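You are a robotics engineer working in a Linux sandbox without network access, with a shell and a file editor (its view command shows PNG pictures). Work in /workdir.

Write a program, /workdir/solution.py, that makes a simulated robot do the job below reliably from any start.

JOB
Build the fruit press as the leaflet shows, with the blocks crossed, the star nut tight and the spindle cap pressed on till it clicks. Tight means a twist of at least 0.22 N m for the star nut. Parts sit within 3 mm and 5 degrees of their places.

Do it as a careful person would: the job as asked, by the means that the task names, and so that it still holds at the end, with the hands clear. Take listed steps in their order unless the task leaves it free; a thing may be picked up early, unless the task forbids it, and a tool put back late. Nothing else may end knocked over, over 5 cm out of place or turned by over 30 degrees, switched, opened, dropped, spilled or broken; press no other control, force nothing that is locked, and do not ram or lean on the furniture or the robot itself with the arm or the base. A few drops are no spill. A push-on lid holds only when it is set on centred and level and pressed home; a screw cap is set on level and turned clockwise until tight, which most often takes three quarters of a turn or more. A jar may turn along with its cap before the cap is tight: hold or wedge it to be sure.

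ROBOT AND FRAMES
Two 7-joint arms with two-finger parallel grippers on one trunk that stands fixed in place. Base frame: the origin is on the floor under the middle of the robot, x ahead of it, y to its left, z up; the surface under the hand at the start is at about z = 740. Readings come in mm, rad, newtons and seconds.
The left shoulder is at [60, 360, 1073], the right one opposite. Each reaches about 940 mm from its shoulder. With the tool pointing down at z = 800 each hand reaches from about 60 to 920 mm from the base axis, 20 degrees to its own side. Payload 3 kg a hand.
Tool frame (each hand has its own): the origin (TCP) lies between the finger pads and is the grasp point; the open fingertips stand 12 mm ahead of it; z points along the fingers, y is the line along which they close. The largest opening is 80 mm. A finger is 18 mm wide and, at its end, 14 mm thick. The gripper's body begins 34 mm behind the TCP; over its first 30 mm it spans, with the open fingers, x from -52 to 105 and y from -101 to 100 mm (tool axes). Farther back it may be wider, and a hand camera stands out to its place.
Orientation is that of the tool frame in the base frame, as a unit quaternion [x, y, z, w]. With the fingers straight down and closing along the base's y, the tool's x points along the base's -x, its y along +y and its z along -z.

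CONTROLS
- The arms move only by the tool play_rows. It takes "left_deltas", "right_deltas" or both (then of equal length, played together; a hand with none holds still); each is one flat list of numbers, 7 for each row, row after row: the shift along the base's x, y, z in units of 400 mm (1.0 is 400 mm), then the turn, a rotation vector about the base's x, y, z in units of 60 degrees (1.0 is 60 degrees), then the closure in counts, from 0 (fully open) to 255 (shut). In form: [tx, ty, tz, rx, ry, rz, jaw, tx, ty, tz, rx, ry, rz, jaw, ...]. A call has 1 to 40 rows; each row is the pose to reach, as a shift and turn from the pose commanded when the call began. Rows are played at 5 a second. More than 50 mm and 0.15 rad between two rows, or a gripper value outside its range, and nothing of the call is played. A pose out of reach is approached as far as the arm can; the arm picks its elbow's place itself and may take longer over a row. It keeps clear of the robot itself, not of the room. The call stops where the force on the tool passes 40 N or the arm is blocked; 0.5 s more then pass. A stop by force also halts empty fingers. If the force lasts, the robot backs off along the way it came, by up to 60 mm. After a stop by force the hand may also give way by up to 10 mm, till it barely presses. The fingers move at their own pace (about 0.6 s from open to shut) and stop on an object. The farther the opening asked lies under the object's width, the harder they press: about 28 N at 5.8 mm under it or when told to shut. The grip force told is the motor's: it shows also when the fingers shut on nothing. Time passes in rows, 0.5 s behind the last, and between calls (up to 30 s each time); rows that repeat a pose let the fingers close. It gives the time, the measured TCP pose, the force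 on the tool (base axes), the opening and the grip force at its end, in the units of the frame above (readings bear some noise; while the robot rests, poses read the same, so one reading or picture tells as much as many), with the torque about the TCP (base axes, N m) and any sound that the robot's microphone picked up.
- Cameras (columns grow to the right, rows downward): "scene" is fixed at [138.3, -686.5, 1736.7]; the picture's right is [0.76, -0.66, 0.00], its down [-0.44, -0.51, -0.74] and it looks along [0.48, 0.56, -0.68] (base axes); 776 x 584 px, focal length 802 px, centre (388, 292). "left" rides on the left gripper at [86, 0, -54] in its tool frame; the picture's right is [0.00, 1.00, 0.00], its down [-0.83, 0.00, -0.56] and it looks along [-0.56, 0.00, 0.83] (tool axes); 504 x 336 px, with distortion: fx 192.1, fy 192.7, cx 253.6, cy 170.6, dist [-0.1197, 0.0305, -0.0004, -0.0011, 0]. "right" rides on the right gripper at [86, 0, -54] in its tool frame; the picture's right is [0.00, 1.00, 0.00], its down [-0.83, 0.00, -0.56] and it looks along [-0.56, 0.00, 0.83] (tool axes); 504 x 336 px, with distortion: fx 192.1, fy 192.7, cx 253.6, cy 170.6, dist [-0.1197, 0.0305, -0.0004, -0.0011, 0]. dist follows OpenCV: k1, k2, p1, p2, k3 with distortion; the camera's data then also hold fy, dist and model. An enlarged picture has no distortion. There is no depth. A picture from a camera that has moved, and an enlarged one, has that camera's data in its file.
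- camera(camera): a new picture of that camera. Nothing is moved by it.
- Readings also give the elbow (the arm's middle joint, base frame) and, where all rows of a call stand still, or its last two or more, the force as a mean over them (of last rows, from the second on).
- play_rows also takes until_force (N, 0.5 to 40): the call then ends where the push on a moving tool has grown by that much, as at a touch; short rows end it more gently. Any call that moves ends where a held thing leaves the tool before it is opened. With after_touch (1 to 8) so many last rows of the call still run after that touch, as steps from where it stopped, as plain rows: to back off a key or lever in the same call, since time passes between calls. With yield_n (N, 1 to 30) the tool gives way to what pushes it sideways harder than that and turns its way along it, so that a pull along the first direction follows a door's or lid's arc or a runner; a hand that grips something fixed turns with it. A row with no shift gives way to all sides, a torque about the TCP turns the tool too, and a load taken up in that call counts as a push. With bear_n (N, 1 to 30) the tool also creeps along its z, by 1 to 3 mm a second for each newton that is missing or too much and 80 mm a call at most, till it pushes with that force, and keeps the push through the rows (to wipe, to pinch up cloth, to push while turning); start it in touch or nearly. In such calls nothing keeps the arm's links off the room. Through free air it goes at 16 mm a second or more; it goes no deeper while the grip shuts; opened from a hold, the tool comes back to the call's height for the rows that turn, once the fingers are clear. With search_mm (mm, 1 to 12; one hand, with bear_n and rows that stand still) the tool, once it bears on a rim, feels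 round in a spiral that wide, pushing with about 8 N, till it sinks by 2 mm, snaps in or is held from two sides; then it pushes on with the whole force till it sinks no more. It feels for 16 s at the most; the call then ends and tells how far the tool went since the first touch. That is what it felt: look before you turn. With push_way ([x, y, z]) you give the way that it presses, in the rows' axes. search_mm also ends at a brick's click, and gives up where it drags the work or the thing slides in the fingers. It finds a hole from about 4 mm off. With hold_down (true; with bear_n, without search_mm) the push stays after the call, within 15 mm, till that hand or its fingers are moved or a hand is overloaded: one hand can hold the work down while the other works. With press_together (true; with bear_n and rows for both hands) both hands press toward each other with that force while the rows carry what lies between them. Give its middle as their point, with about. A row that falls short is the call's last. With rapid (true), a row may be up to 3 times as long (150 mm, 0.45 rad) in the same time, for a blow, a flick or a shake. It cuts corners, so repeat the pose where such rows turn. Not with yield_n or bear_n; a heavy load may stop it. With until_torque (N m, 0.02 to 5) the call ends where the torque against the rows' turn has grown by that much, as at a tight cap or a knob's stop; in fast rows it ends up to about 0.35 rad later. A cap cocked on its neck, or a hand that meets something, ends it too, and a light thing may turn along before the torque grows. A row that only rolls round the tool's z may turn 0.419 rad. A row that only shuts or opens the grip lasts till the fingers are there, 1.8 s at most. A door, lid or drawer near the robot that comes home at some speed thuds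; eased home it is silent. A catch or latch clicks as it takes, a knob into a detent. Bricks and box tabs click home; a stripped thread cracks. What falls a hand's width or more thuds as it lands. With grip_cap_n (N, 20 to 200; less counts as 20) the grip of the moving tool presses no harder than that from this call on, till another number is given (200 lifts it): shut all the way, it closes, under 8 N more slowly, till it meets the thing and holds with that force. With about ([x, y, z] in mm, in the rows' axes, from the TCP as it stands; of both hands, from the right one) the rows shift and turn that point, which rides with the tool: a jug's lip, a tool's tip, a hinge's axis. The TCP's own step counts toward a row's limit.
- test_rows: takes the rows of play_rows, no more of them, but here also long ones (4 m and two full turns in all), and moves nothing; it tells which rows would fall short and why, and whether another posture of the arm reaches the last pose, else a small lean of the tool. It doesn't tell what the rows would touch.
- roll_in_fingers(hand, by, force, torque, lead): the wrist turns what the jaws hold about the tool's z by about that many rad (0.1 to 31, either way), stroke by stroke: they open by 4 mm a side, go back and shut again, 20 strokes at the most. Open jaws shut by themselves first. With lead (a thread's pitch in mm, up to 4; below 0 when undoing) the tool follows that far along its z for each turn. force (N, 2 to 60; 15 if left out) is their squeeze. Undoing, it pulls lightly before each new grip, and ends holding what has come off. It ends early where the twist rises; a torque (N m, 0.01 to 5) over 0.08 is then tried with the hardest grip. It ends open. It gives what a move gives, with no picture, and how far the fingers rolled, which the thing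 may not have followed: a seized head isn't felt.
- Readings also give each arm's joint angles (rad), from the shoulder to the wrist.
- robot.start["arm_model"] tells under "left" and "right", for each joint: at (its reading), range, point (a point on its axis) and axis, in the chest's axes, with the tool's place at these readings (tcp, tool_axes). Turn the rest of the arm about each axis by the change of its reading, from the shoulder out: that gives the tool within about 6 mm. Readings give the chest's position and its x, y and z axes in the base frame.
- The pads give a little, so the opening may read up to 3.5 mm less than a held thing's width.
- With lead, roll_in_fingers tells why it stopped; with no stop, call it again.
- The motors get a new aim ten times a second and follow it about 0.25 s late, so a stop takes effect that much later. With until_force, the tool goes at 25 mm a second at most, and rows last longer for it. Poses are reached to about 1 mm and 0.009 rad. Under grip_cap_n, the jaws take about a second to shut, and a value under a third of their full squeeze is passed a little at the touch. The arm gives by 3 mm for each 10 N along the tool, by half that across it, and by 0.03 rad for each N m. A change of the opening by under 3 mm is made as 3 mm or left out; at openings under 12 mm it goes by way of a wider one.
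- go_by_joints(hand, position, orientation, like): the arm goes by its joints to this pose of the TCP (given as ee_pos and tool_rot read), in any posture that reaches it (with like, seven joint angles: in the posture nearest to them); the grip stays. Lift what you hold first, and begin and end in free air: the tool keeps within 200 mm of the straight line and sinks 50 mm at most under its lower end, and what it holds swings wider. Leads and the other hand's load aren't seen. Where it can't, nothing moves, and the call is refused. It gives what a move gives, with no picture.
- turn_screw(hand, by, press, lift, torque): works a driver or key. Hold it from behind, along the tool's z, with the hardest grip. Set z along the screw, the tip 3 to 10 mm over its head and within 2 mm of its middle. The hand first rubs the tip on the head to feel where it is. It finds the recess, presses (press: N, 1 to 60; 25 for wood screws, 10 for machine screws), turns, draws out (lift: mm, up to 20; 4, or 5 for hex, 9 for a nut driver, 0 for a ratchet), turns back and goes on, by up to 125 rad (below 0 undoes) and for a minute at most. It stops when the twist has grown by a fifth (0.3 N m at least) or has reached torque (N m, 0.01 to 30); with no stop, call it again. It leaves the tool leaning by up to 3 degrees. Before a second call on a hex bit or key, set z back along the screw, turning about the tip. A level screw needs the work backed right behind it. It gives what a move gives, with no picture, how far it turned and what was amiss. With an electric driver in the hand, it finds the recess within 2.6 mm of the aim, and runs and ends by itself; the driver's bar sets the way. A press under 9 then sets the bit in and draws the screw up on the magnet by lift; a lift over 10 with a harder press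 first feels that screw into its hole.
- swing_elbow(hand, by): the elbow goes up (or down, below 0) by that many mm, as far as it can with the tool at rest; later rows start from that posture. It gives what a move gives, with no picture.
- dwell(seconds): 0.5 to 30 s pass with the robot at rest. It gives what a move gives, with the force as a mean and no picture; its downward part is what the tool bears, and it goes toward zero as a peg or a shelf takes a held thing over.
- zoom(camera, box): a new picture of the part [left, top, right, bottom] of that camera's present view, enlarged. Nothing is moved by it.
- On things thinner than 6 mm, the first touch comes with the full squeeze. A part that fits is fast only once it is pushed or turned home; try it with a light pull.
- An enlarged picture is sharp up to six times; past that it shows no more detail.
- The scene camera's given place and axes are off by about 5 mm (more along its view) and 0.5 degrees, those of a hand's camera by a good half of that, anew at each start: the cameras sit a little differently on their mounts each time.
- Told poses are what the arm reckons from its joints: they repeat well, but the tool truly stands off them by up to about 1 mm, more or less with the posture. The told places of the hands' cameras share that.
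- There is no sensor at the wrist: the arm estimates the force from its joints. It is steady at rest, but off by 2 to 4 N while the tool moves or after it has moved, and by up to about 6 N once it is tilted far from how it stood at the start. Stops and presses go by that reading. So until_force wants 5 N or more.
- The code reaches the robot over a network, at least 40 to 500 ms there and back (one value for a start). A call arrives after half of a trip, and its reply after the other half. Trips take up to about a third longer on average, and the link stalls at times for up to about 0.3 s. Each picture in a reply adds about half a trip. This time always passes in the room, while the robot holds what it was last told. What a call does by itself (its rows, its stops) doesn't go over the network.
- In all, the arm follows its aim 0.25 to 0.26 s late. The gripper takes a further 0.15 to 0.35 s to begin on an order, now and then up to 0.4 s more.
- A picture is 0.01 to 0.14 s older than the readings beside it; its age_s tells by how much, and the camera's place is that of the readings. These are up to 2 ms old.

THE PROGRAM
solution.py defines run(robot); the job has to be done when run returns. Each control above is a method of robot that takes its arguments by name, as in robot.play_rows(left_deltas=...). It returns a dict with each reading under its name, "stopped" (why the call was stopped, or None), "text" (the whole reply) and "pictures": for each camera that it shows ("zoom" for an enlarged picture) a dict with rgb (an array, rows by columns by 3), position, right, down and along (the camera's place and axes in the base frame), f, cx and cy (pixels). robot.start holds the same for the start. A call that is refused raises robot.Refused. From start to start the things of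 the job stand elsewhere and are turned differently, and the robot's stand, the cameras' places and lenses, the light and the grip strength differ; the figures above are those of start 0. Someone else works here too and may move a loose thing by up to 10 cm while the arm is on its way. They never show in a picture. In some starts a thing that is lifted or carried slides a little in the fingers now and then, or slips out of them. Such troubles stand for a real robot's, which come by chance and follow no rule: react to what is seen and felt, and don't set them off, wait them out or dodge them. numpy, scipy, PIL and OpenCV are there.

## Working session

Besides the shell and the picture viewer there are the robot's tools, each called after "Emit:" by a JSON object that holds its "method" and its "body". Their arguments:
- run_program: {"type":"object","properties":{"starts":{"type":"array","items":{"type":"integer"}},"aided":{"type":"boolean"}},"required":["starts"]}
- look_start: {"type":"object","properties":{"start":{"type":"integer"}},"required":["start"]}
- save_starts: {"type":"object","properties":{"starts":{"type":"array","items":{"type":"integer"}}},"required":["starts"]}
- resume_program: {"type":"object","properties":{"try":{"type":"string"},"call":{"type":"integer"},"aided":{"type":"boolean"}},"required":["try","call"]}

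Start 0 reads:
t: 0.0
left_ee_pos: [460.4, 429.9, 1048.4]
left_tool_rot: [0.002, 1.0, 0.001, 0.0]
left_contact_force: [0.0, 0.0, 0.0]
left_ft_torque: [0.0, 0.0, 0.0]
left_grip_width: 80.0
left_grip_force: 0.1
left_joint angles: [-0.223, -0.405, 0.049, 2.553, 0.021, 0.991, -0.195]
left_elbow: [12.9, 345.1, 1396.0]
right_ee_pos: [598.1, -80.8, 1130.5]
right_tool_rot: [0.0, 1.0, 0.0, 0.0]
right_contact_force: [0.0, 0.0, 0.0]
right_ft_torque: [0.0, 0.0, 0.0]
right_grip_width: 80.0
right_grip_force: 0.1
right_joint angles: [0.4, 0.147, 0.086, 1.73, -0.012, 1.267, 0.489]
right_elbow: [174.0, -304.1, 1373.8]
chest position: [0.1, 0.2, 1073.1]
chest axes: [[1.0, -0.0004, 0.0], [0.0004, 1.0, 0.0], [0.0, 0.0, 1.0]]
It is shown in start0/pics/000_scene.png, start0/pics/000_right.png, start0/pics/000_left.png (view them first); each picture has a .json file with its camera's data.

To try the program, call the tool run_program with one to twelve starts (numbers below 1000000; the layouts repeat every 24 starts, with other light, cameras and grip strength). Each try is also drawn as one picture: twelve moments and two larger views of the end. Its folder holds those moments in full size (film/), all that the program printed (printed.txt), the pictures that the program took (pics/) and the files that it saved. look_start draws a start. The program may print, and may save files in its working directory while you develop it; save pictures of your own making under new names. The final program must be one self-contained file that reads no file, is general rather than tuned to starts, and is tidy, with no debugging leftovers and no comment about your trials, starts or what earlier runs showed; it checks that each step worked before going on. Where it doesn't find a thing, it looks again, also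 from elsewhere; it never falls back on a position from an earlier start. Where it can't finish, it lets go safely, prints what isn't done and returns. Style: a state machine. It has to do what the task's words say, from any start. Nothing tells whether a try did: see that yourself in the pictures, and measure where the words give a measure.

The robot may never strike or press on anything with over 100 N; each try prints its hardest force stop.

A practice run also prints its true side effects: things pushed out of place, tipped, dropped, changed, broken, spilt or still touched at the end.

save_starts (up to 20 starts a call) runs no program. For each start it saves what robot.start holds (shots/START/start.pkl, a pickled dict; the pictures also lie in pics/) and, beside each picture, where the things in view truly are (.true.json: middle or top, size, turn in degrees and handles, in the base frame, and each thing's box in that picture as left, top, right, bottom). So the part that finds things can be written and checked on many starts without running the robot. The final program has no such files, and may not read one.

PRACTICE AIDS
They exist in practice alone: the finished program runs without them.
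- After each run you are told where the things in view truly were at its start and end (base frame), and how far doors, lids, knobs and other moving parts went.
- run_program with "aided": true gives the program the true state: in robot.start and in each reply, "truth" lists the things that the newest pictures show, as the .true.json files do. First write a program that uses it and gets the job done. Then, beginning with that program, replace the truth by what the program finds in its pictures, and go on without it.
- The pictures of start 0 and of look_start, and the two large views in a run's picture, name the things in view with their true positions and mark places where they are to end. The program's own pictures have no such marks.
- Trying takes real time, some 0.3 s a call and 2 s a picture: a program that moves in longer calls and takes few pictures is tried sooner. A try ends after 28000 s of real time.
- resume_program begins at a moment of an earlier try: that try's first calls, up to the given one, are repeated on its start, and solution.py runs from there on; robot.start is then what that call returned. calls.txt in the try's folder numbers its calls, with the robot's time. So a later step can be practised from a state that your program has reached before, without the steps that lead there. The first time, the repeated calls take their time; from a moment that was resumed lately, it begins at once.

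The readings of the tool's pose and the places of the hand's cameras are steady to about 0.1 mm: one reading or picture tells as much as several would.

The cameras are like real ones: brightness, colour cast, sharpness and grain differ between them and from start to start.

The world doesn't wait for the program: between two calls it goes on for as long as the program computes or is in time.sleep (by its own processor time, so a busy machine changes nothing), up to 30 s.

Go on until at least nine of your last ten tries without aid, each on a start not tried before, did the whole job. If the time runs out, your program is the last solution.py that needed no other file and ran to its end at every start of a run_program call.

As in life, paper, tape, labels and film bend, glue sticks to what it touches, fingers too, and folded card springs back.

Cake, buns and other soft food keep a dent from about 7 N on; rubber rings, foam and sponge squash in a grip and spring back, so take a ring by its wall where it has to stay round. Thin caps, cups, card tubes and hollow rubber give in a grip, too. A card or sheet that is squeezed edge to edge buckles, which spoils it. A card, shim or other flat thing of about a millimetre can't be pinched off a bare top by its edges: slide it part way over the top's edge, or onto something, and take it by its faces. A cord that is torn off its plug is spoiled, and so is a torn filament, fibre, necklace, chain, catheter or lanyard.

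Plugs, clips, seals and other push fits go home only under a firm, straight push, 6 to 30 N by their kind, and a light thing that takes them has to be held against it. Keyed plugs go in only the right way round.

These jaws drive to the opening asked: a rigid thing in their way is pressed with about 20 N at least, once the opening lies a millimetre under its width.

```bash
cd /workdir; ls -laR . | head -50; cat start0/pics/*.json; nproc; free -g; python3 -c "import cv2, scipy, numpy; print(cv2.__version__, scipy.__version__, numpy.__version__)"; pip list 2>/dev/null
```

```text
.:
total 16
drwxr-xr-x  4 agent agent 4096 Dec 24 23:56 .
drwxr-xr-x 22 root  root  4096 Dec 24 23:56 ..
drwxr-xr-x  2 agent agent 4096 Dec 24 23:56 pics
drwxr-xr-x  3 agent agent 4096 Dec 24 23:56 start0

./pics:
total 8
drwxr-xr-x 2 agent agent 4096 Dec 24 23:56 .
drwxr-xr-x 4 agent agent 4096 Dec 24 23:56 ..

./start0:
total 12
drwxr-xr-x 3 agent agent 4096 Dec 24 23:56 .
drwxr-xr-x 4 agent agent 4096 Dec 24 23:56 ..
drwxr-xr-x 2 agent agent 4096 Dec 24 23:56 pics

./start0/pics:
total 1104
drwxr-xr-x 2 agent agent   4096 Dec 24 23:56 .
drwxr-xr-x 3 agent agent   4096 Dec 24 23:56 ..
-rw-r--r-- 1 agent agent    273 Jan  1  1970 000_left.json
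-rw-r--r-- 1 agent agent 251236 Jan  1  1970 000_left.png
-rw-r--r-- 1 agent agent    270 Jan  1  1970 000_right.json
-rw-r--r-- 1 agent agent 225749 Jan  1  1970 000_right.png
-rw-r--r-- 1 agent agent    197 Jan  1  1970 000_scene.json
-rw-r--r-- 1 agent agent 623906 Jan  1  1970 000_scene.png
{"position": [374.4, 430.4, 1102.1], "right": [0.0044, 1.0, 0.0021], "down": [0.8268, -0.0048, 0.5624], "along": [0.5624, -0.0007, -0.8268], "f": 192.1, "cx": 253.6, "cy": 170.6, "fy": 192.7, "dist": [-0.1197, 0.0305, -0.0004, -0.0011, 0], "model": "radial", "age_s": 0.13}{"position": [510.7, -79.9, 1184.2], "right": [-0.0005, 1.0, 0.0], "down": [0.8273, 0.0003, 0.5617], "along": [0.5617, 0.0002, -0.8273], "f": 192.1, "cx": 253.6, "cy": 170.6, "fy": 192.7, "dist": [-0.1197, 0.0305, -0.0004, -0.0011, 0], "model": "radial", "age_s": 0.108}{"position": [138.3, -686.5, 1736.7], "right": [0.7556, -0.6551, 0.0], "down": [-0.4427, -0.5106, -0.7371], "along": [0.4828, 0.5569, -0.6758], "f": 802.3, "cx": 388.0, "cy": 292.0, "age_s": 0.113}2
               total        used        free      shared  buff/cache   available
Mem:               3           0           3           0           0           3
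Swap:              0           0           0
4.12.0 1.16.1 2.3.5
```

View /workdir/start0/pics/000_scene.png

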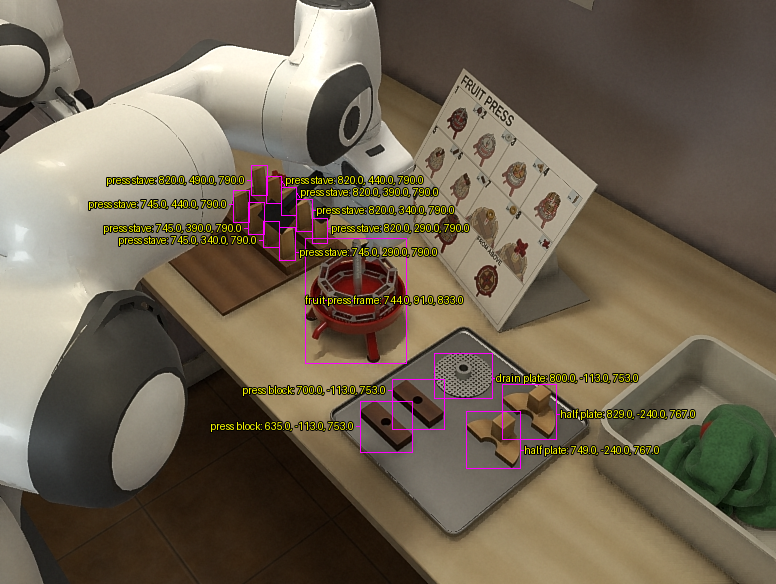

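View /workdir/start0/pics/000_right.png

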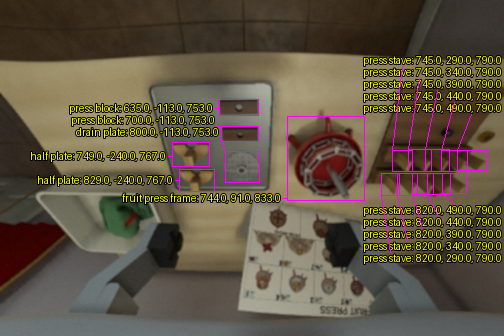

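View /workdir/start0/pics/000_left.png

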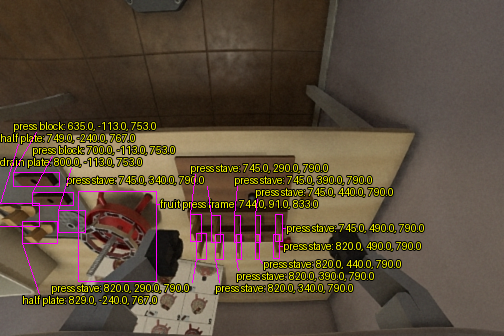

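Emit:
{"method": "save_starts", "body": {"starts": [0,1,2,3,4,5,6,7,8,9,10,11]}}

```text
shots/0: start.pkl, pics/000_scene.true.json, pics/000_right.true.json, pics/000_left.true.json
shots/1: start.pkl, pics/000_scene.true.json, pics/000_right.true.json, pics/000_left.true.json
shots/2: start.pkl, pics/000_scene.true.json, pics/000_right.true.json, pics/000_left.true.json
shots/3: start.pkl, pics/000_scene.true.json, pics/000_right.true.json, pics/000_left.true.json
shots/4: start.pkl, pics/000_scene.true.json, pics/000_right.true.json, pics/000_left.true.json
shots/5: start.pkl, pics/000_scene.true.json, pics/000_right.true.json, pics/000_left.true.json
shots/6: start.pkl, pics/000_scene.true.json, pics/000_right.true.json, pics/000_left.true.json
shots/7: start.pkl, pics/000_scene.true.json, pics/000_right.true.json, pics/000_left.true.json
shots/8: start.pkl, pics/000_scene.true.json, pics/000_right.true.json, pics/000_left.true.json
shots/9: start.pkl, pics/000_scene.true.json, pics/000_right.true.json, pics/000_left.true.json
shots/10: start.pkl, pics/000_scene.true.json, pics/000_right.true.json, pics/000_left.true.json
shots/11: start.pkl, pics/000_scene.true.json, pics/000_right.true.json, pics/000_left.true.json
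```

```bash
cd /workdir; cat > solution.py <<'EOF'
import pickle
def run(robot):
    s = robot.start
    print({k:(v if k!='pictures' else list(v)) for k,v in s.items()})
    print(dir(robot))
    for box in ([400,60,610,340],[440,90,540,190],[490,140,600,240],[410,140,510,240],[460,190,560,310],[405,190,505,300],[295,230,415,370],[350,340,570,480],[170,150,350,320]):
        r = robot.zoom(camera="scene", box=box)
        print(r["text"])
        print({k:(v.shape if hasattr(v,'shape') else v) for k,v in r["pictures"]["zoom"].items()})
EOF
```

```text
(no output)
```

Emit:
{"method": "run_program", "body": {"starts": [0], "aided": true}}

```text
start 0: the program ran to its end; ended at 2 s after 9 calls; force stops 0; side effects: none; picture: runs/002_start0/film.png
truly, at the start (base frame, mm): fruit press frame middle [744.0, 91.0, 833.0], turned -83.0 degrees; press stave middle [820.0, 490.0, 790.0], turned 0.0 degrees; press stave middle [820.0, 440.0, 790.0], turned 0.0 degrees; press stave middle [820.0, 390.0, 790.0], turned 0.0 degrees; press stave middle [820.0, 340.0, 790.0], turned 0.0 degrees; press stave middle [820.0, 290.0, 790.0], turned 0.0 degrees; press stave middle [745.0, 490.0, 790.0], turned 0.0 degrees; press stave middle [745.0, 440.0, 790.0], turned 0.0 degrees; press stave middle [745.0, 390.0, 790.0], turned 0.0 degrees; press stave middle [745.0, 340.0, 790.0], turned 0.0 degrees; press stave middle [745.0, 290.0, 790.0], turned 0.0 degrees; drain plate middle [800.0, -113.0, 753.0], turned -90.0 degrees; half plate middle [829.0, -240.0, 767.0], turned -90.0 degrees; press block middle [700.0, -113.0, 753.0], turned -90.0 degrees; half plate middle [749.0, -240.0, 767.0], turned -90.0 degrees; press block middle [635.0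, -113.0, 753.0], turned -90.0 degrees
truly, at the end (base frame, mm): fruit press frame middle [744.0, 91.0, 833.0], turned -83.0 degrees; press stave middle [820.0, 490.0, 790.0], turned 0.0 degrees; press stave middle [820.0, 440.0, 790.0], turned 0.0 degrees; press stave middle [820.0, 390.0, 790.0], turned 0.0 degrees; press stave middle [820.0, 340.0, 790.0], turned 0.0 degrees; press stave middle [820.0, 290.0, 790.0], turned 0.0 degrees; press stave middle [745.0, 490.0, 790.0], turned 0.0 degrees; press stave middle [745.0, 440.0, 790.0], turned 0.0 degrees; press stave middle [745.0, 390.0, 790.0], turned 0.0 degrees; press stave middle [745.0, 340.0, 790.0], turned 0.0 degrees; press stave middle [745.0, 290.0, 790.0], turned 0.0 degrees; drain plate middle [800.0, -113.0, 753.0], turned -90.0 degrees; half plate middle [829.0, -240.0, 767.0], turned -90.0 degrees; press block middle [700.0, -113.0, 753.0], turned -90.0 degrees; half plate middle [749.0, -240.0, 767.0], turned -90.0 degrees; press block middle [635.0, -113.0, 753.0], turned -90.0 degrees
0.3, 157.4]], 'axis': [[0.0, 0.0, 1.0], [-0.3895, 0.921, 0.0], [0.1339, 0.0566, 0.9894], [-0.4653, 0.8851, 0.0123], [0.8428, 0.4473, -0.2994], [-0.4688, 0.8833, 0.0001], [-0.0002, 0.0, -1.0]], 'slides': [False, False, False, False, False, False, False], 'tcp': [598.1, -80.3, 57.4], 'tool_axes': [[-1.0, 0.0004, 0.0002], [0.0004, 1.0, 0.0], [-0.0002, 0.0, -1.0]]}}}
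['Refused', '__class__', '__delattr__', '__dict__', '__dir__', '__doc__', '__eq__', '__firstlineno__', '__format__', '__ge__', '__getattr__', '__getattribute__', '__getstate__', '__gt__', '__hash__', '__init__', '__init_subclass__', '__le__', '__lt__', '__module__', '__ne__', '__new__', '__reduce__', '__reduce_ex__', '__repr__', '__setattr__', '__sizeof__', '__static_attributes__', '__str__', '__subclasshook__', '__weakref__', '_answer', '_n', 'start']
2.09 times; it has an f, cx and cy of its own
{'position': (3,), 'right': (3,), 'down': (3,), 'along': (3,), 'f': 1673.3, 'cx': 144.0, 'cy': 483.9, 'age_s': 0.137, 'rgb': (584, 776, 3)}
5.84 times; it has an f, cx and cy of its own
{'position': (3,), 'right': (3,), 'down': (3,), 'along': (3,), 'f': 4685.2, 'cx': -207.7, 'cy': 1179.7, 'age_s': 0.124, 'rgb': (584, 776, 3)}
5.84 times; it has an f, cx and cy of its own
{'position': (3,), 'right': (3,), 'down': (3,), 'along': (3,), 'f': 4685.2, 'cx': -528.9, 'cy': 887.7, 'age_s': 0.111, 'rgb': (584, 776, 3)}
5.84 times; it has an f, cx and cy of its own
{'position': (3,), 'right': (3,), 'down': (3,), 'along': (3,), 'f': 4685.2, 'cx': -32.5, 'cy': 887.7, 'age_s': 0.108, 'rgb': (584, 776, 3)}
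4.87 times; it has an f, cx and cy of its own
{'position': (3,), 'right': (3,), 'down': (3,), 'along': (3,), 'f': 3904.3, 'cx': -205.7, 'cy': 496.4, 'age_s': 0.128, 'rgb': (584, 776, 3)}
5.31 times; it has an f, cx and cy of its own
{'position': (3,), 'right': (3,), 'down': (3,), 'along': (3,), 'f': 4259.3, 'cx': 32.3, 'cy': 541.5, 'age_s': 0.115, 'rgb': (584, 776, 3)}
4.17 times; it has an f, cx and cy of its own
{'position': (3,), 'right': (3,), 'down': (3,), 'along': (3,), 'f': 3346.6, 'cx': 525.7, 'cy': 258.6, 'age_s': 0.123, 'rgb': (584, 776, 3)}
3.53 times; it has an f, cx and cy of its own
{'position': (3,), 'right': (3,), 'down': (3,), 'along': (3,), 'f': 2829.8, 'cx': 134.0, 'cy': -124.2, 'age_s': 0.13, 'rgb': (584, 776, 3)}
3.44 times; it has an f, cx and cy of its own
{'position': (3,), 'right': (3,), 'down': (3,), 'along': (3,), 'f': 2756.0, 'cx': 827.7, 'cy': 487.8, 'age_s': 0.123, 'rgb': (584, 776, 3)}
```

```bash
cd /workdir; find runs shots/0 -type f | head -60; cat runs/002_start0/printed.txt | head -c 6000; echo; cat shots/0/pics/000_right.true.json
```

```text
runs/002_start0/film/01_0s.png
runs/002_start0/film/03_0s.png
runs/002_start0/film/07_2s.png
runs/002_start0/film/06_2s.png
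runs/002_start0/film/09_2s.png
runs/002_start0/film/02_0s.png
runs/002_start0/film/00_0s.png
runs/002_start0/film/04_0s.png
runs/002_start0/film/05_0s.png
runs/002_start0/film/10_2s.png
runs/002_start0/film/11_2s.png
runs/002_start0/film/08_2s.png
runs/002_start0/calls.txt
runs/002_start0/solution.py
runs/002_start0/printed.txt
runs/002_start0/pics/007_zoom.json
runs/002_start0/pics/004_zoom.png
runs/002_start0/pics/008_zoom.png
runs/002_start0/pics/000_scene.png
runs/002_start0/pics/003_zoom.json
runs/002_start0/pics/005_zoom.png
runs/002_start0/pics/000_left.json
runs/002_start0/pics/000_left.png
runs/002_start0/pics/002_zoom.json
runs/002_start0/pics/000_scene.json
runs/002_start0/pics/007_zoom.png
runs/002_start0/pics/008_zoom.json
runs/002_start0/pics/009_zoom.png
runs/002_start0/pics/000_right.png
runs/002_start0/pics/001_zoom.png
runs/002_start0/pics/001_zoom.json
runs/002_start0/pics/006_zoom.json
runs/002_start0/pics/006_zoom.png
runs/002_start0/pics/004_zoom.json
runs/002_start0/pics/003_zoom.png
runs/002_start0/pics/009_zoom.json
runs/002_start0/pics/002_zoom.png
runs/002_start0/pics/005_zoom.json
runs/002_start0/pics/000_right.json
runs/002_start0/film.png
shots/0/start.pkl
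shots/0/pics/000_scene.png
shots/0/pics/000_left.json
shots/0/pics/000_left.png
shots/0/pics/000_scene.json
shots/0/pics/000_scene.true.json
shots/0/pics/000_right.true.json
shots/0/pics/000_right.png
shots/0/pics/000_left.true.json
shots/0/pics/000_right.json
{'stopped': None, 'text': 't: 0.0\nleft_ee_pos: [460.4, 429.9, 1048.4]\nleft_tool_rot: [0.002, 1.0, 0.001, 0.0]\nleft_contact_force: [0.0, 0.0, 0.0]\nleft_ft_torque: [0.0, 0.0, 0.0]\nleft_grip_width: 80.0\nleft_grip_force: 0.1\nleft_joint angles: [-0.223, -0.405, 0.049, 2.553, 0.021, 0.991, -0.195]\nleft_elbow: [12.9, 345.1, 1396.0]\nright_ee_pos: [598.1, -80.8, 1130.5]\nright_tool_rot: [0.0, 1.0, 0.0, 0.0]\nright_contact_force: [0.0, 0.0, 0.0]\nright_ft_torque: [0.0, 0.0, 0.0]\nright_grip_width: 80.0\nright_grip_force: 0.1\nright_joint angles: [0.4, 0.147, 0.086, 1.73, -0.012, 1.267, 0.489]\nright_elbow: [174.0, -304.1, 1373.8]\nchest position: [0.1, 0.2, 1073.1]\nchest axes: [[1.0, -0.0004, 0.0], [0.0004, 1.0, 0.0], [0.0, 0.0, 1.0]]', 't': 0.0, 'left_ee_pos': [460.4, 429.9, 1048.4], 'left_tool_rot': [0.002, 1.0, 0.001, 0.0], 'left_contact_force': [0.0, 0.0, 0.0], 'left_ft_torque': [0.0, 0.0, 0.0], 'left_grip_width': 80.0, 'left_grip_force': 0.1, 'left_joint angles': [-0.223, -0.405, 0.049, 2.553, 0.021, 0.991, -0.195], 'left_elbow': [12.9, 345.1, 1396.0], 'right_ee_pos': [598.1, -80.8, 1130.5], 'right_tool_rot': [0.0, 1.0, 0.0, 0.0], 'right_contact_force': [0.0, 0.0, 0.0], 'right_ft_torque': [0.0, 0.0, 0.0], 'right_grip_width': 80.0, 'right_grip_force': 0.1, 'right_joint angles': [0.4, 0.147, 0.086, 1.73, -0.012, 1.267, 0.489], 'right_elbow': [174.0, -304.1, 1373.8], 'chest position': [0.1, 0.2, 1073.1], 'chest axes': [[1.0, -0.0004, 0.0], [0.0004, 1.0, 0.0], [0.0, 0.0, 1.0]], 'truth': [{'name': 'fruit press frame',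 'centre': [744.0, 91.0, 833.0], 'size': [171.0, 204.0, 186.0], 'yaw': -83.0, 'tilt': 0, 'foot_top_z': [740.0, 926.0]}, {'name': 'press stave', 'centre': [820.0, 490.0, 790.0], 'size': [28.0, 8.0, 80.0], 'yaw': 0.0, 'tilt': 0, 'foot_top_z': [750.0, 830.0]}, {'name': 'press stave', 'centre': [820.0, 440.0, 790.0], 'size': [28.0, 8.0, 80.0], 'yaw': 0.0, 'tilt': 0, 'foot_top_z': [750.0, 830.0]}, {'name': 'press stave', 'centre': [820.0, 390.0, 790.0], 'size': [28.0, 8.0, 80.0], 'yaw': 0.0, 'tilt': 0, 'foot_top_z': [750.0, 830.0]}, {'name': 'press stave', 'centre': [820.0, 340.0, 790.0], 'size': [28.0, 8.0, 80.0], 'yaw': 0.0, 'tilt': 0, 'foot_top_z': [750.0, 830.0]}, {'name': 'press stave', 'centre': [820.0, 290.0, 790.0], 'size': [28.0, 8.0, 80.0], 'yaw': 0.0, 'tilt': 0, 'foot_top_z': [750.0, 830.0]}, {'name': 'press stave', 'centre': [745.0, 490.0, 790.0], 'size': [28.0, 8.0, 80.0], 'yaw': 0.0, 'tilt': 0, 'foot_top_z': [750.0, 830.0]}, {'name': 'press stave', 'centre': [745.0, 440.0, 790.0], 'size': [28.0, 8.0, 80.0], 'yaw': 0.0, 'tilt': 0, 'foot_top_z': [750.0, 830.0]}, {'name': 'press stave', 'centre': [745.0, 390.0, 790.0], 'size': [28.0, 8.0, 80.0], 'yaw': 0.0, 'tilt': 0, 'foot_top_z': [750.0, 830.0]}, {'name': 'press stave', 'centre': [745.0, 340.0, 790.0], 'size': [28.0, 8.0, 80.0], 'yaw': 0.0, 'tilt': 0, 'foot_top_z': [750.0, 830.0]}, {'name': 'press stave', 'centre': [745.0, 290.0, 790.0], 'size': [28.0, 8.0, 80.0], 'yaw': 0.0, 'tilt': 0, 'foot_top_z': [750.0, 830.0]}, {'name': 'drain plate', 'centre': [800.0, -113.0, 753.0], 'size': [93.0, 93.0, 19.0], 'yaw': -90.0, 'tilt': 0, 'foot_top_z': [744.0, 763.0]}, {'name': 'half plate', 'centre': [829.0, -240.0, 767.0], 'size': [95.0, 47.0, 46.0], 'yaw': -90.0, 'tilt': 0, 'foot_top_z': [744.0, 790.0]}, {'name': 'press block',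 'centre': [700.0, -113.0, 753.0], 'size': [86.0, 30.0, 18.0], 'yaw': -90.0, 'tilt': 0, 'foot_top_z': [744.0, 762.0]}, {'name': 'half plate', 'centre': [749.0, -240.0, 767.0], 'size': [95.0, 47.0, 46.0], 'yaw': -90.0, 'tilt': 0, 'foot_top_z': [744.0, 790.0]}, {'name': 'press block', 'centre': [635.0, -113.0, 753.0], 'size': [86.0, 30.0, 18.0], 'yaw': -90.0, 'tilt': 0, 'foot_top_z': [744.0, 762.0]}], 'pictures': ['scene', 'right', 'left'], 'arm_model': {'left': {'at': [-0.2234, -0.40527, 0.04869, 2.55359, 0.02077, 0.9917, -0.19513], 'range': [[-2.86234, 2.86234], [-1.72788, 1.72788], [-2.86234, 2.86234], [0.10472, 3.03687], [-2.86234, 2.86234], [-0.57596, 3.12414], [-3.64774, 2.07694]], 'point': [[60.0, 360.0, 0.0], [60.0, 360.0, 0.0], [-61.5, 332.4, 290.4], [13.3, 345.3, 322.9], [373.7, 413.1, 182.2], [373.7, 413.1, 182.2], [460.2, 429.9, 75.3]], 'axis': [[0.0, 0.0, -1.0], [-0.2215, 0.9752, 0.0], [0.3844, 0.0873, -0.919], [-0.1776, 0.9839, 0.0192], [-0.8224, -0.1591, 0.5462], [-0.1888, 0.982, 0.0018], [-0.0009, -0.002, 1.0]], 'slides': [False, False, False, False, False, False, False], 'tcp': [460.3, 430.1, -24.7], 'tool_axes': [[-1.0, 0.0052, -0.0009], [0.0052, 1.0, 0.002], [0.0009, 0.002, -1.0]]}, 'right': {'at': [0.4002, 0.14591, 0.08482, 1.72945, -0.01274, 1.26693, 0.48834], 'range': [[-2.86234, 2.86234], [-1.72788, 1.72788], [-2.86234, 2.86234], [0.10472, 3.03687], [-2.86234, 2.86234], [-0.57596, 3.12414], [-3.64774, 2.07694]], 'point': [[60.0, -360.0, 0.0], [60.0, -360.0, 0.0], [102.3, -342.1, 312.6], [174.5, -304.0, 300.7], [520.5, -121.6, 264.4], [520.5, -121.6, 264.4], [598.2, -80.3, 157.4]], 'axis': [[0.0, 0.0, 1.0], [-0.3895, 0.921, 0.0], [0.1339, 0.0566, 0.9894], [-0.4653, 0.8851, 0.0123], [0.8428, 0.4473, -0.2994], [-0.4688, 0.8833, 0.0001], [-0.0002, 0.0, -1.0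]], 'slides': [False, False, False, False, False, False, False], 'tcp': [598.1, -80.3, 57.4], 'tool_axes': [[-1.0, 0.0004, 0.0002], [0.0004, 1.0, 0.0], [-0.0002, 0.0, -1.0]]}}}
['Refused', '__class__', '__delattr__', '__dict__', '__dir__', '__doc__', '__eq__', '__firstlineno__', '__format__', '__ge__', '__getattr__', '__getattribute__', '__getstate__', '__gt__', '__hash__', '__init__', '__init_subclass__', '__le__', '__lt__', '__module__', '__ne__', '__new__', '__reduce__', '__reduce_ex__', '__repr__', '__setattr__', '__sizeof__', '__static_attributes__', '__str__', '__subclasshook__', '__weakref__', '_answer', '_n', 'start']
2.09 times; it has an f, cx and cy of its own
{'position': (3,), 'right': (3,), 'down': (3,), 'along': (3,), 'f': 1673.3, 'cx': 144.0, 'cy': 483.9, 'age_s': 0.137, 'rgb': (584, 776, 3)}
5.84 times; it has an f, cx
{"time_s": 0.0, "things": [{"name": "fruit press frame", "centre": [744.0, 91.0, 833.0], "size": [171.0, 204.0, 186.0], "yaw": -83.0, "tilt": 0, "foot_top_z": [740.0, 926.0], "box": [287, 116, 364, 200]}, {"name": "press stave", "centre": [820.0, 490.0, 790.0], "size": [28.0, 8.0, 80.0], "yaw": 0.0, "tilt": 0, "foot_top_z": [750.0, 830.0], "box": [442, 173, 466, 193]}, {"name": "press stave", "centre": [820.0, 440.0, 790.0], "size": [28.0, 8.0, 80.0], "yaw": 0.0, "tilt": 0, "foot_top_z": [750.0, 830.0], "box": [427, 173, 450, 194]}, {"name": "press stave", "centre": [820.0, 390.0, 790.0], "size": [28.0, 8.0, 80.0], "yaw": 0.0, "tilt": 0, "foot_top_z": [750.0, 830.0], "box": [412, 173, 433, 194]}, {"name": "press stave", "centre": [820.0, 340.0, 790.0], "size": [28.0, 8.0, 80.0], "yaw": 0.0, "tilt": 0, "foot_top_z": [750.0, 830.0], "box": [397, 173, 417, 195]}, {"name": "press stave", "centre": [820.0, 290.0, 790.0], "size": [28.0, 8.0, 80.0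], "yaw": 0.0, "tilt": 0, "foot_top_z": [750.0, 830.0], "box": [381, 173, 399, 195]}, {"name": "press stave", "centre": [745.0, 490.0, 790.0], "size": [28.0, 8.0, 80.0], "yaw": 0.0, "tilt": 0, "foot_top_z": [750.0, 830.0], "box": [457, 150, 486, 170]}, {"name": "press stave", "centre": [745.0, 440.0, 790.0], "size": [28.0, 8.0, 80.0], "yaw": 0.0, "tilt": 0, "foot_top_z": [750.0, 830.0], "box": [441, 150, 467, 171]}, {"name": "press stave", "centre": [745.0, 390.0, 790.0], "size": [28.0, 8.0, 80.0], "yaw": 0.0, "tilt": 0, "foot_top_z": [750.0, 830.0], "box": [425, 149, 449, 171]}, {"name": "press stave", "centre": [745.0, 340.0, 790.0], "size": [28.0, 8.0, 80.0], "yaw": 0.0, "tilt": 0, "foot_top_z": [750.0, 830.0], "box": [408, 149, 431, 171]}, {"name": "press stave", "centre": [745.0, 290.0, 790.0], "size": [28.0, 8.0, 80.0], "yaw": 0.0, "tilt": 0, "foot_top_z": [750.0, 830.0], "box": [392, 150, 412, 171]}, {"name": "drain plate", "centre": [800.0, -113.0, 753.0], "size": [93.0, 93.0, 19.0], "yaw": -90.0, "tilt": 0, "foot_top_z": [744.0, 763.0], "box": [225, 151, 259, 182]}, {"name": "half plate", "centre": [829.0, -240.0, 767.0], "size": [95.0, 47.0, 46.0], "yaw": -90.0, "tilt": 0, "foot_top_z": [744.0, 790.0], "box": [179, 169, 214, 191]}, {"name": "press block", "centre": [700.0, -113.0, 753.0], "size": [86.0, 30.0, 18.0], "yaw": -90.0, "tilt": 0, "foot_top_z": [744.0, 762.0], "box": [221, 126, 258, 141]}, {"name": "half plate", "centre": [749.0, -240.0, 767.0], "size": [95.0, 47.0, 46.0], "yaw": -90.0, "tilt": 0, "foot_top_z": [744.0, 790.0], "box": [172, 142, 209, 166]}, {"name": "press block", "centre": [635.0, -113.0, 753.0], "size": [86.0, 30.0, 18.0], "yaw": -90.0, "tilt": 0, "foot_top_z": [744.0, 762.0], "box": [219, 99, 258, 115]}]}
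```

View /workdir/runs/002_start0/pics/001_zoom.png

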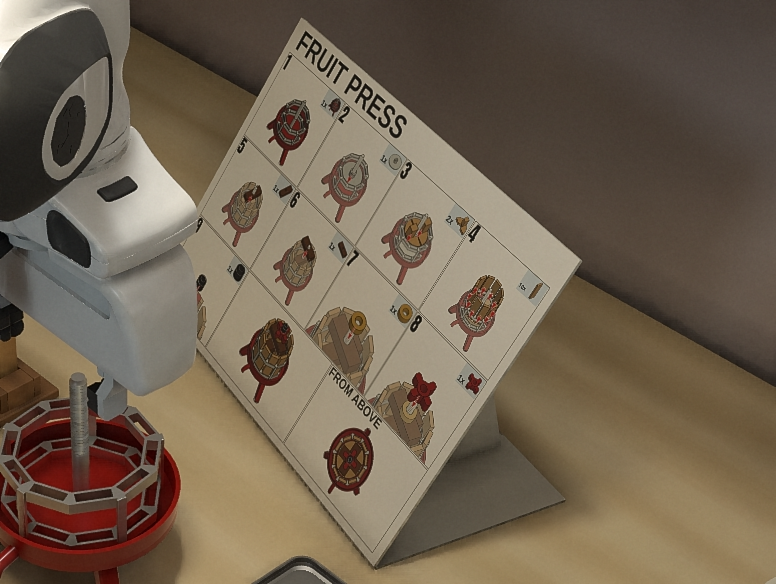

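View /workdir/runs/002_start0/pics/007_zoom.png

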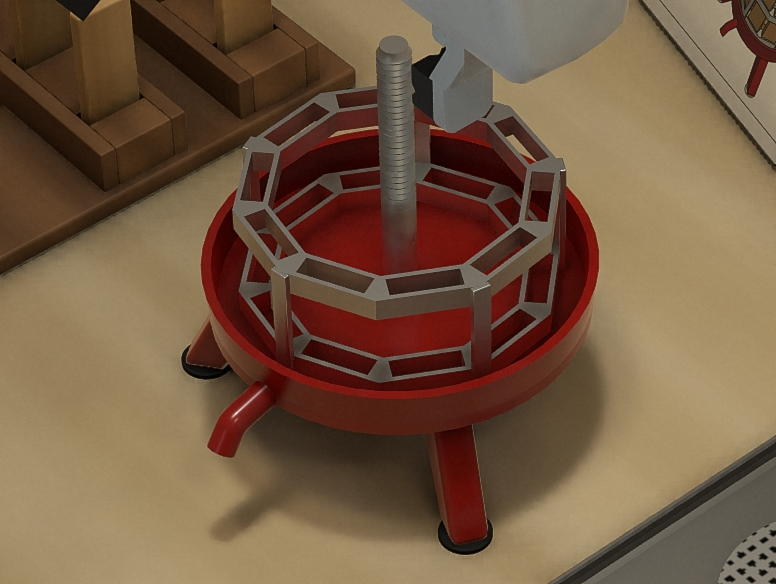

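View /workdir/runs/002_start0/pics/008_zoom.png

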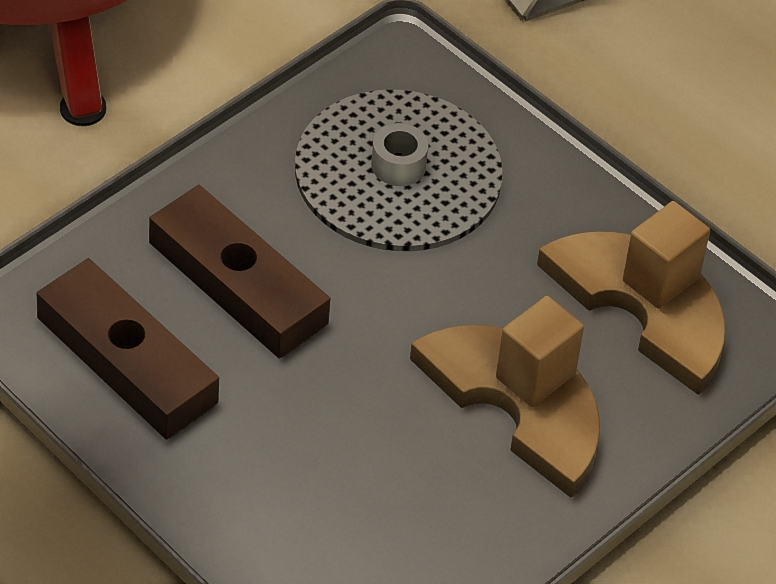

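View /workdir/runs/002_start0/pics/009_zoom.png

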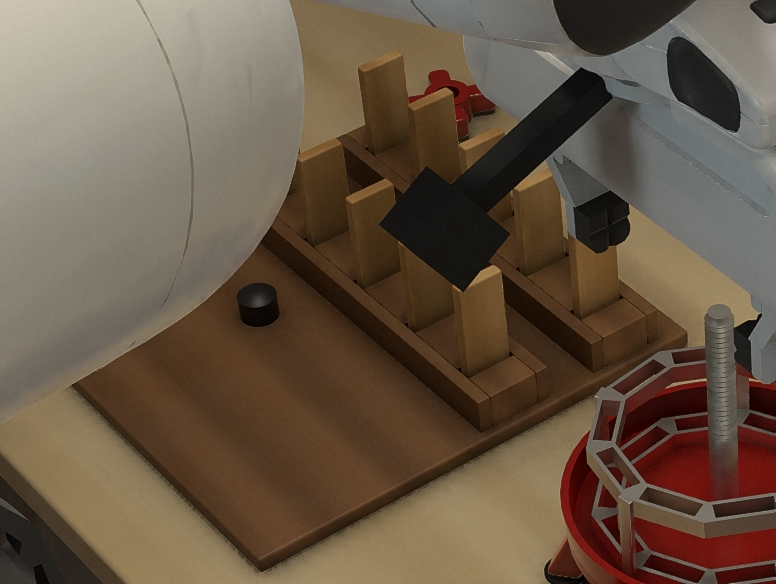

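```bash
cd /workdir; mkdir -p dev; cat > dev/mont.py <<'EOF'
import sys, cv2, numpy as np
def mont(files, out, cols, scale=1.0):
    ims=[cv2.imread(f) for f in files]
    ims=[cv2.resize(i,None,fx=scale,fy=scale,interpolation=cv2.INTER_AREA if scale<1 else cv2.INTER_CUBIC) for i in ims]
    h=max(i.shape[0] for i in ims); w=max(i.shape[1] for i in ims)
    rows=(len(ims)+cols-1)//cols
    M=np.zeros((rows*h,cols*w,3),np.uint8)
    for k,i in enumerate(ims):
        M[k//cols*h:k//cols*h+i.shape[0],k%cols*w:k%cols*w+i.shape[1]]=i
        cv2.putText(M,'/'.join(files[k].split('/')[-3:]).replace('pics/','')[-28:],(k%cols*w+3,k//cols*h+12),0,0.4,(0,255,255),1)
    cv2.imwrite(out,M)
if __name__=="__main__":
    mont(sys.argv[4:],sys.argv[1],int(sys.argv[2]),float(sys.argv[3]))
EOF
python3 dev/mont.py dev/m.png 3 0.8 shots/{0,1,2,3,4,5}/pics/000_scene.png
python3 dev/mont.py dev/m2.png 3 0.8 shots/{6,7,8,9,10,11}/pics/000_scene.png
python3 - <<'EOF'
import json,pickle
for s in range(12):
    st=pickle.load(open(f'/workdir/shots/{s}/start.pkl','rb'))
    th={}
    for c in ('scene','left','right'):
        for t in json.load(open(f'/workdir/shots/{s}/pics/000_{c}.true.json'))['things']:
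            th[(t['name'],tuple(t['centre']))]=t
    print('==',s, st['left_ee_pos'],st['right_ee_pos'],st['left_tool_rot'],st['right_tool_rot'],st['chest position'],st['pictures']['scene']['position'])
    sv=[t for t in th.values() if t['name']=='press stave']
    print('  staves',len(sv),[(t['centre'][0],t['centre'][1]) for t in sv][::3],sv[0]['yaw'],sv[0]['size'],sv[0]['foot_top_z'])
    for t in th.values():
        if t['name']!='press stave': print('  ',t['name'],t['centre'],t['size'],t['yaw'],t['foot_top_z'])
EOF
```

```text
== 0 [460.4, 429.9, 1048.4] [598.1, -80.8, 1130.5] [0.002, 1.0, 0.001, 0.0] [0.0, 1.0, 0.0, 0.0] [0.1, 0.2, 1073.1] [ 138.3 -686.5 1736.7]
  staves 10 [(820.0, 490.0), (820.0, 340.0), (745.0, 440.0), (745.0, 290.0)] 0.0 [28.0, 8.0, 80.0] [750.0, 830.0]
   fruit press frame [744.0, 91.0, 833.0] [171.0, 204.0, 186.0] -83.0 [740.0, 926.0]
   drain plate [800.0, -113.0, 753.0] [93.0, 93.0, 19.0] -90.0 [744.0, 763.0]
   half plate [829.0, -240.0, 767.0] [95.0, 47.0, 46.0] -90.0 [744.0, 790.0]
   press block [700.0, -113.0, 753.0] [86.0, 30.0, 18.0] -90.0 [744.0, 762.0]
   half plate [749.0, -240.0, 767.0] [95.0, 47.0, 46.0] -90.0 [744.0, 790.0]
   press block [635.0, -113.0, 753.0] [86.0, 30.0, 18.0] -90.0 [744.0, 762.0]
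== 1 [552.5, 422.0, 1112.5] [482.0, -54.5, 1038.0] [0.0, 1.0, 0.0, 0.0] [0.0, 1.0, 0.0, 0.001] [0.1, -0.1, 1073.0] [ 623.7 -652.1 1412.3]
  staves 10 [(808.0, 486.0), (799.0, 336.0), (730.0, 440.0), (722.0, 291.0)] -3.0 [28.0, 8.0, 80.0] [750.0, 830.0]
   fruit press frame [735.0, 118.0, 833.0] [171.0, 204.0, 186.0] -66.0 [740.0, 926.0]
   drain plate [804.0, -110.0, 753.0] [93.0, 93.0, 19.0] -88.0 [744.0, 763.0]
   half plate [839.0, -235.0, 767.0] [95.0, 47.0, 46.0] -88.0 [744.0, 790.0]
   press block [705.0, -114.0, 753.0] [86.0, 30.0, 18.0] -88.0 [744.0, 762.0]
   half plate [759.0, -239.0, 767.0] [95.0, 47.0, 46.0] -88.0 [744.0, 790.0]
   press block [640.0, -117.0, 753.0] [86.0, 30.0, 18.0] -88.0 [744.0, 762.0]
== 2 [600.4, 277.4, 1036.4] [527.7, -229.6, 1048.3] [0.0, 1.0, 0.0, 0.0] [0.0, 1.0, 0.0, 0.0] [0.0, 0.2, 1072.9] [ 547.1 -734.6 1487.1]
  staves 10 [(793.0, 348.0), (800.0, 199.0), (720.0, 295.0), (728.0, 145.0)] 3.0 [28.0, 8.0, 80.0] [750.0, 830.0]
   fruit press frame [740.0, -15.0, 833.0] [171.0, 204.0, 186.0] -101.0 [740.0, 926.0]
   drain plate [794.0, -249.0, 753.0] [93.0, 93.0, 19.0] -85.0 [744.0, 763.0]
   half plate [835.0, -373.0, 767.0] [95.0, 47.0, 46.0] -85.0 [744.0, 790.0]
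   press block [695.0, -258.0, 753.0] [86.0, 30.0, 18.0] -85.0 [744.0, 762.0]
   half plate [755.0, -380.0, 767.0] [95.0, 47.0, 46.0] -85.0 [744.0, 790.0]
   press block [630.0, -264.0, 753.0] [86.0, 30.0, 18.0] -85.0 [744.0, 762.0]
== 3 [516.8, 183.7, 1115.6] [630.2, -264.8, 1074.2] [0.0, 1.0, 0.0, 0.001] [0.0, 1.0, 0.0, 0.0] [0.0, 0.2, 1072.9] [ 541.5  -32.3 1867.5]
  staves 10 [(820.0, 340.0), (820.0, 190.0), (745.0, 290.0), (745.0, 140.0)] 0.0 [28.0, 8.0, 80.0] [750.0, 830.0]
   fruit press frame [726.0, -51.0, 833.0] [171.0, 204.0, 186.0] -92.0 [740.0, 926.0]
   drain plate [809.0, -257.0, 753.0] [93.0, 93.0, 19.0] -94.0 [744.0, 763.0]
   half plate [831.0, -385.0, 767.0] [95.0, 47.0, 46.0] -94.0 [744.0, 790.0]
   press block [710.0, -251.0, 753.0] [86.0, 30.0, 18.0] -94.0 [744.0, 762.0]
   half plate [751.0, -380.0, 767.0] [95.0, 47.0, 46.0] -94.0 [744.0, 790.0]
   press block [645.0, -247.0, 753.0] [86.0, 30.0, 18.0] -94.0 [744.0, 762.0]
== 4 [416.4, 336.1, 1076.1] [509.3, -128.1, 1087.5] [0.0, 1.0, 0.0, 0.0] [0.0, 1.0, 0.0, 0.0] [0.1, -0.1, 1072.9] [ 480.1  194.5 1837.4]
  staves 10 [(820.0, 490.0), (820.0, 340.0), (745.0, 440.0), (745.0, 290.0)] 0.0 [28.0, 8.0, 80.0] [750.0, 830.0]
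   fruit press frame [726.0, 108.0, 833.0] [171.0, 204.0, 186.0] -92.0 [740.0, 926.0]
   drain plate [792.0, -105.0, 753.0] [93.0, 93.0, 19.0] -84.0 [744.0, 763.0]
   half plate [834.0, -228.0, 767.0] [95.0, 47.0, 46.0] -84.0 [744.0, 790.0]
   press block [692.0, -116.0, 753.0] [86.0, 30.0, 18.0] -84.0 [744.0, 762.0]
   half plate [755.0, -236.0, 767.0] [95.0, 47.0, 46.0] -84.0 [744.0, 790.0]
   press block [628.0, -123.0, 753.0] [86.0, 30.0, 18.0] -84.0 [744.0, 762.0]
== 5 [448.1, 261.9, 1033.4] [639.3, -221.1, 1100.6] [0.001, 1.0, 0.0, 0.0] [0.001, 1.0, 0.0, 0.0] [-0.0, 0.1, 1073.0] [ 343.4 -706.6 1416.6]
  staves 10 [(820.0, 340.0), (820.0, 190.0), (745.0, 290.0), (745.0, 140.0)] 0.0 [28.0, 8.0, 80.0] [750.0, 830.0]
   fruit press frame [745.0, -32.0, 833.0] [171.0, 204.0, 186.0] -94.0 [740.0, 926.0]
   drain plate [805.0, -261.0, 753.0] [93.0, 93.0, 19.0] -88.0 [744.0, 763.0]
   half plate [840.0, -387.0, 767.0] [95.0, 47.0, 46.0] -88.0 [744.0, 790.0]
   press block [705.0, -265.0, 753.0] [86.0, 30.0, 18.0] -88.0 [744.0, 762.0]
   half plate [760.0, -390.0, 767.0] [95.0, 47.0, 46.0] -88.0 [744.0, 790.0]
   press block [640.0, -268.0, 753.0] [86.0, 30.0, 18.0] -88.0 [744.0, 762.0]
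== 6 [546.5, 430.9, 1082.2] [634.9, -16.8, 1124.2] [0.001, 1.0, 0.0, 0.0] [0.001, 1.0, -0.001, -0.001] [-0.1, 0.0, 1073.0] [ 547.7  235.  1796.7]
  staves 10 [(820.0, 540.0), (820.0, 390.0), (745.0, 490.0), (745.0, 340.0)] 0.0 [28.0, 8.0, 80.0] [750.0, 830.0]
   fruit press frame [749.0, 178.0, 833.0] [171.0, 204.0, 186.0] -74.0 [740.0, 926.0]
   drain plate [815.0, -36.0, 753.0] [93.0, 93.0, 19.0] -92.0 [744.0, 763.0]
   half plate [840.0, -164.0, 767.0] [95.0, 47.0, 46.0] -92.0 [744.0, 790.0]
   press block [715.0, -33.0, 753.0] [86.0, 30.0, 18.0] -92.0 [744.0, 762.0]
   half plate [760.0, -162.0, 767.0] [95.0, 47.0, 46.0] -92.0 [744.0, 790.0]
   press block [650.0, -32.0, 753.0] [86.0, 30.0, 18.0] -92.0 [744.0, 762.0]
== 7 [438.9, 295.9, 1102.0] [666.7, -189.0, 1041.5] [0.0, 1.0, 0.0, 0.001] [0.0, 1.0, 0.0, 0.001] [-0.1, 0.0, 1072.9] [ 423.2  588.6 1606. ]
  staves 10 [(820.0, 440.0), (820.0, 290.0), (745.0, 390.0), (745.0, 240.0)] 0.0 [28.0, 8.0, 80.0] [750.0, 830.0]
   fruit press frame [735.0, 60.0, 833.0] [171.0, 204.0, 186.0] -90.0 [740.0, 926.0]
   drain plate [801.0, -148.0, 753.0] [93.0, 93.0, 19.0] -90.0 [744.0, 763.0]
   half plate [830.0, -275.0, 767.0] [95.0, 47.0, 46.0] -90.0 [744.0, 790.0]
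   press block [701.0, -149.0, 753.0] [86.0, 30.0, 18.0] -90.0 [744.0, 762.0]
   half plate [750.0, -275.0, 767.0] [95.0, 47.0, 46.0] -90.0 [744.0, 790.0]
   press block [636.0, -149.0, 753.0] [86.0, 30.0, 18.0] -90.0 [744.0, 762.0]
== 8 [254.2, 599.5, 1039.3] [514.8, -112.7, 1102.6] [0.001, 1.0, -0.001, 0.001] [0.0, 1.0, 0.0, 0.0] [-0.1, -0.1, 1073.1] [ 449.1 -740.7 1512.1]
  staves 10 [(819.0, 436.0), (818.0, 286.0), (743.0, 386.0), (742.0, 236.0)] -1.0 [28.0, 8.0, 80.0] [750.0, 830.0]
   fruit press frame [747.0, 46.0, 833.0] [171.0, 204.0, 186.0] -77.0 [740.0, 926.0]
   drain plate [810.0, -162.0, 753.0] [93.0, 93.0, 19.0] -92.0 [744.0, 763.0]
   half plate [834.0, -290.0, 767.0] [95.0, 47.0, 46.0] -92.0 [744.0, 790.0]
   press block [710.0, -158.0, 753.0] [86.0, 30.0, 18.0] -92.0 [744.0, 762.0]
   half plate [754.0, -287.0, 767.0] [95.0, 47.0, 46.0] -92.0 [744.0, 790.0]
   press block [645.0, -156.0, 753.0] [86.0, 30.0, 18.0] -92.0 [744.0, 762.0]
== 9 [556.9, 220.4, 1097.1] [566.1, -258.8, 1121.9] [0.0, 1.0, 0.0, 0.0] [0.0, 1.0, 0.0, 0.0] [-0.0, -0.1, 1073.0] [ 559.7   70.7 1827.4]
  staves 10 [(820.0, 340.0), (820.0, 190.0), (745.0, 290.0), (745.0, 140.0)] 0.0 [28.0, 8.0, 80.0] [750.0, 830.0]
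   fruit press frame [727.0, -44.0, 833.0] [171.0, 204.0, 186.0] -92.0 [740.0, 926.0]
   drain plate [800.0, -263.0, 753.0] [93.0, 93.0, 19.0] -90.0 [744.0, 763.0]
   half plate [829.0, -390.0, 767.0] [95.0, 47.0, 46.0] -90.0 [744.0, 790.0]
   press block [700.0, -263.0, 753.0] [86.0, 30.0, 18.0] -90.0 [744.0, 762.0]
   half plate [749.0, -390.0, 767.0] [95.0, 47.0, 46.0] -90.0 [744.0, 790.0]
   press block [635.0, -263.0, 753.0] [86.0, 30.0, 18.0] -90.0 [744.0, 762.0]
== 10 [443.3, 261.5, 1073.6] [686.3, -103.4, 1100.8] [0.0, 1.0, 0.0, 0.0] [0.0, 1.0, 0.0, 0.0] [0.1, 0.0, 1072.8] [ 428.5 -937.4 1677.9]
  staves 10 [(790.0, 393.0), (790.0, 243.0), (715.0, 343.0), (715.0, 193.0)] 0.0 [28.0, 8.0, 80.0] [750.0, 830.0]
   fruit press frame [737.0, 17.0, 833.0] [171.0, 204.0, 186.0] -97.0 [740.0, 926.0]
   drain plate [806.0, -186.0, 753.0] [93.0, 93.0, 19.0] -87.0 [744.0, 763.0]
   half plate [842.0, -311.0, 767.0] [95.0, 47.0, 46.0] -87.0 [744.0, 790.0]
   press block [706.0, -191.0, 753.0] [86.0, 30.0, 18.0] -87.0 [744.0, 762.0]
   half plate [762.0, -315.0, 767.0] [95.0, 47.0, 46.0] -87.0 [744.0, 790.0]
   press block [641.0, -195.0, 753.0] [86.0, 30.0, 18.0] -87.0 [744.0, 762.0]
== 11 [488.5, 367.7, 1030.9] [550.0, -105.5, 1044.3] [0.0, 1.0, 0.001, 0.0] [0.0, 1.0, 0.001, 0.0] [0.0, -0.1, 1073.1] [   2.1 -727.  1560. ]
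  staves 10 [(788.0, 444.0), (794.0, 294.0), (715.0, 392.0), (720.0, 242.0)] 2.0 [28.0, 8.0, 80.0] [750.0, 830.0]
   fruit press frame [745.0, 46.0, 833.0] [171.0, 204.0, 186.0] -95.0 [740.0, 926.0]
   drain plate [817.0, -149.0, 753.0] [93.0, 93.0, 19.0] -89.0 [744.0, 763.0]
   half plate [849.0, -275.0, 767.0] [95.0, 47.0, 46.0] -89.0 [744.0, 790.0]
   press block [717.0, -151.0, 753.0] [86.0, 30.0, 18.0] -89.0 [744.0, 762.0]
   half plate [769.0, -277.0, 767.0] [95.0, 47.0, 46.0] -89.0 [744.0, 790.0]
   press block [652.0, -153.0, 753.0] [86.0, 30.0, 18.0] -89.0 [744.0, 762.0]
```

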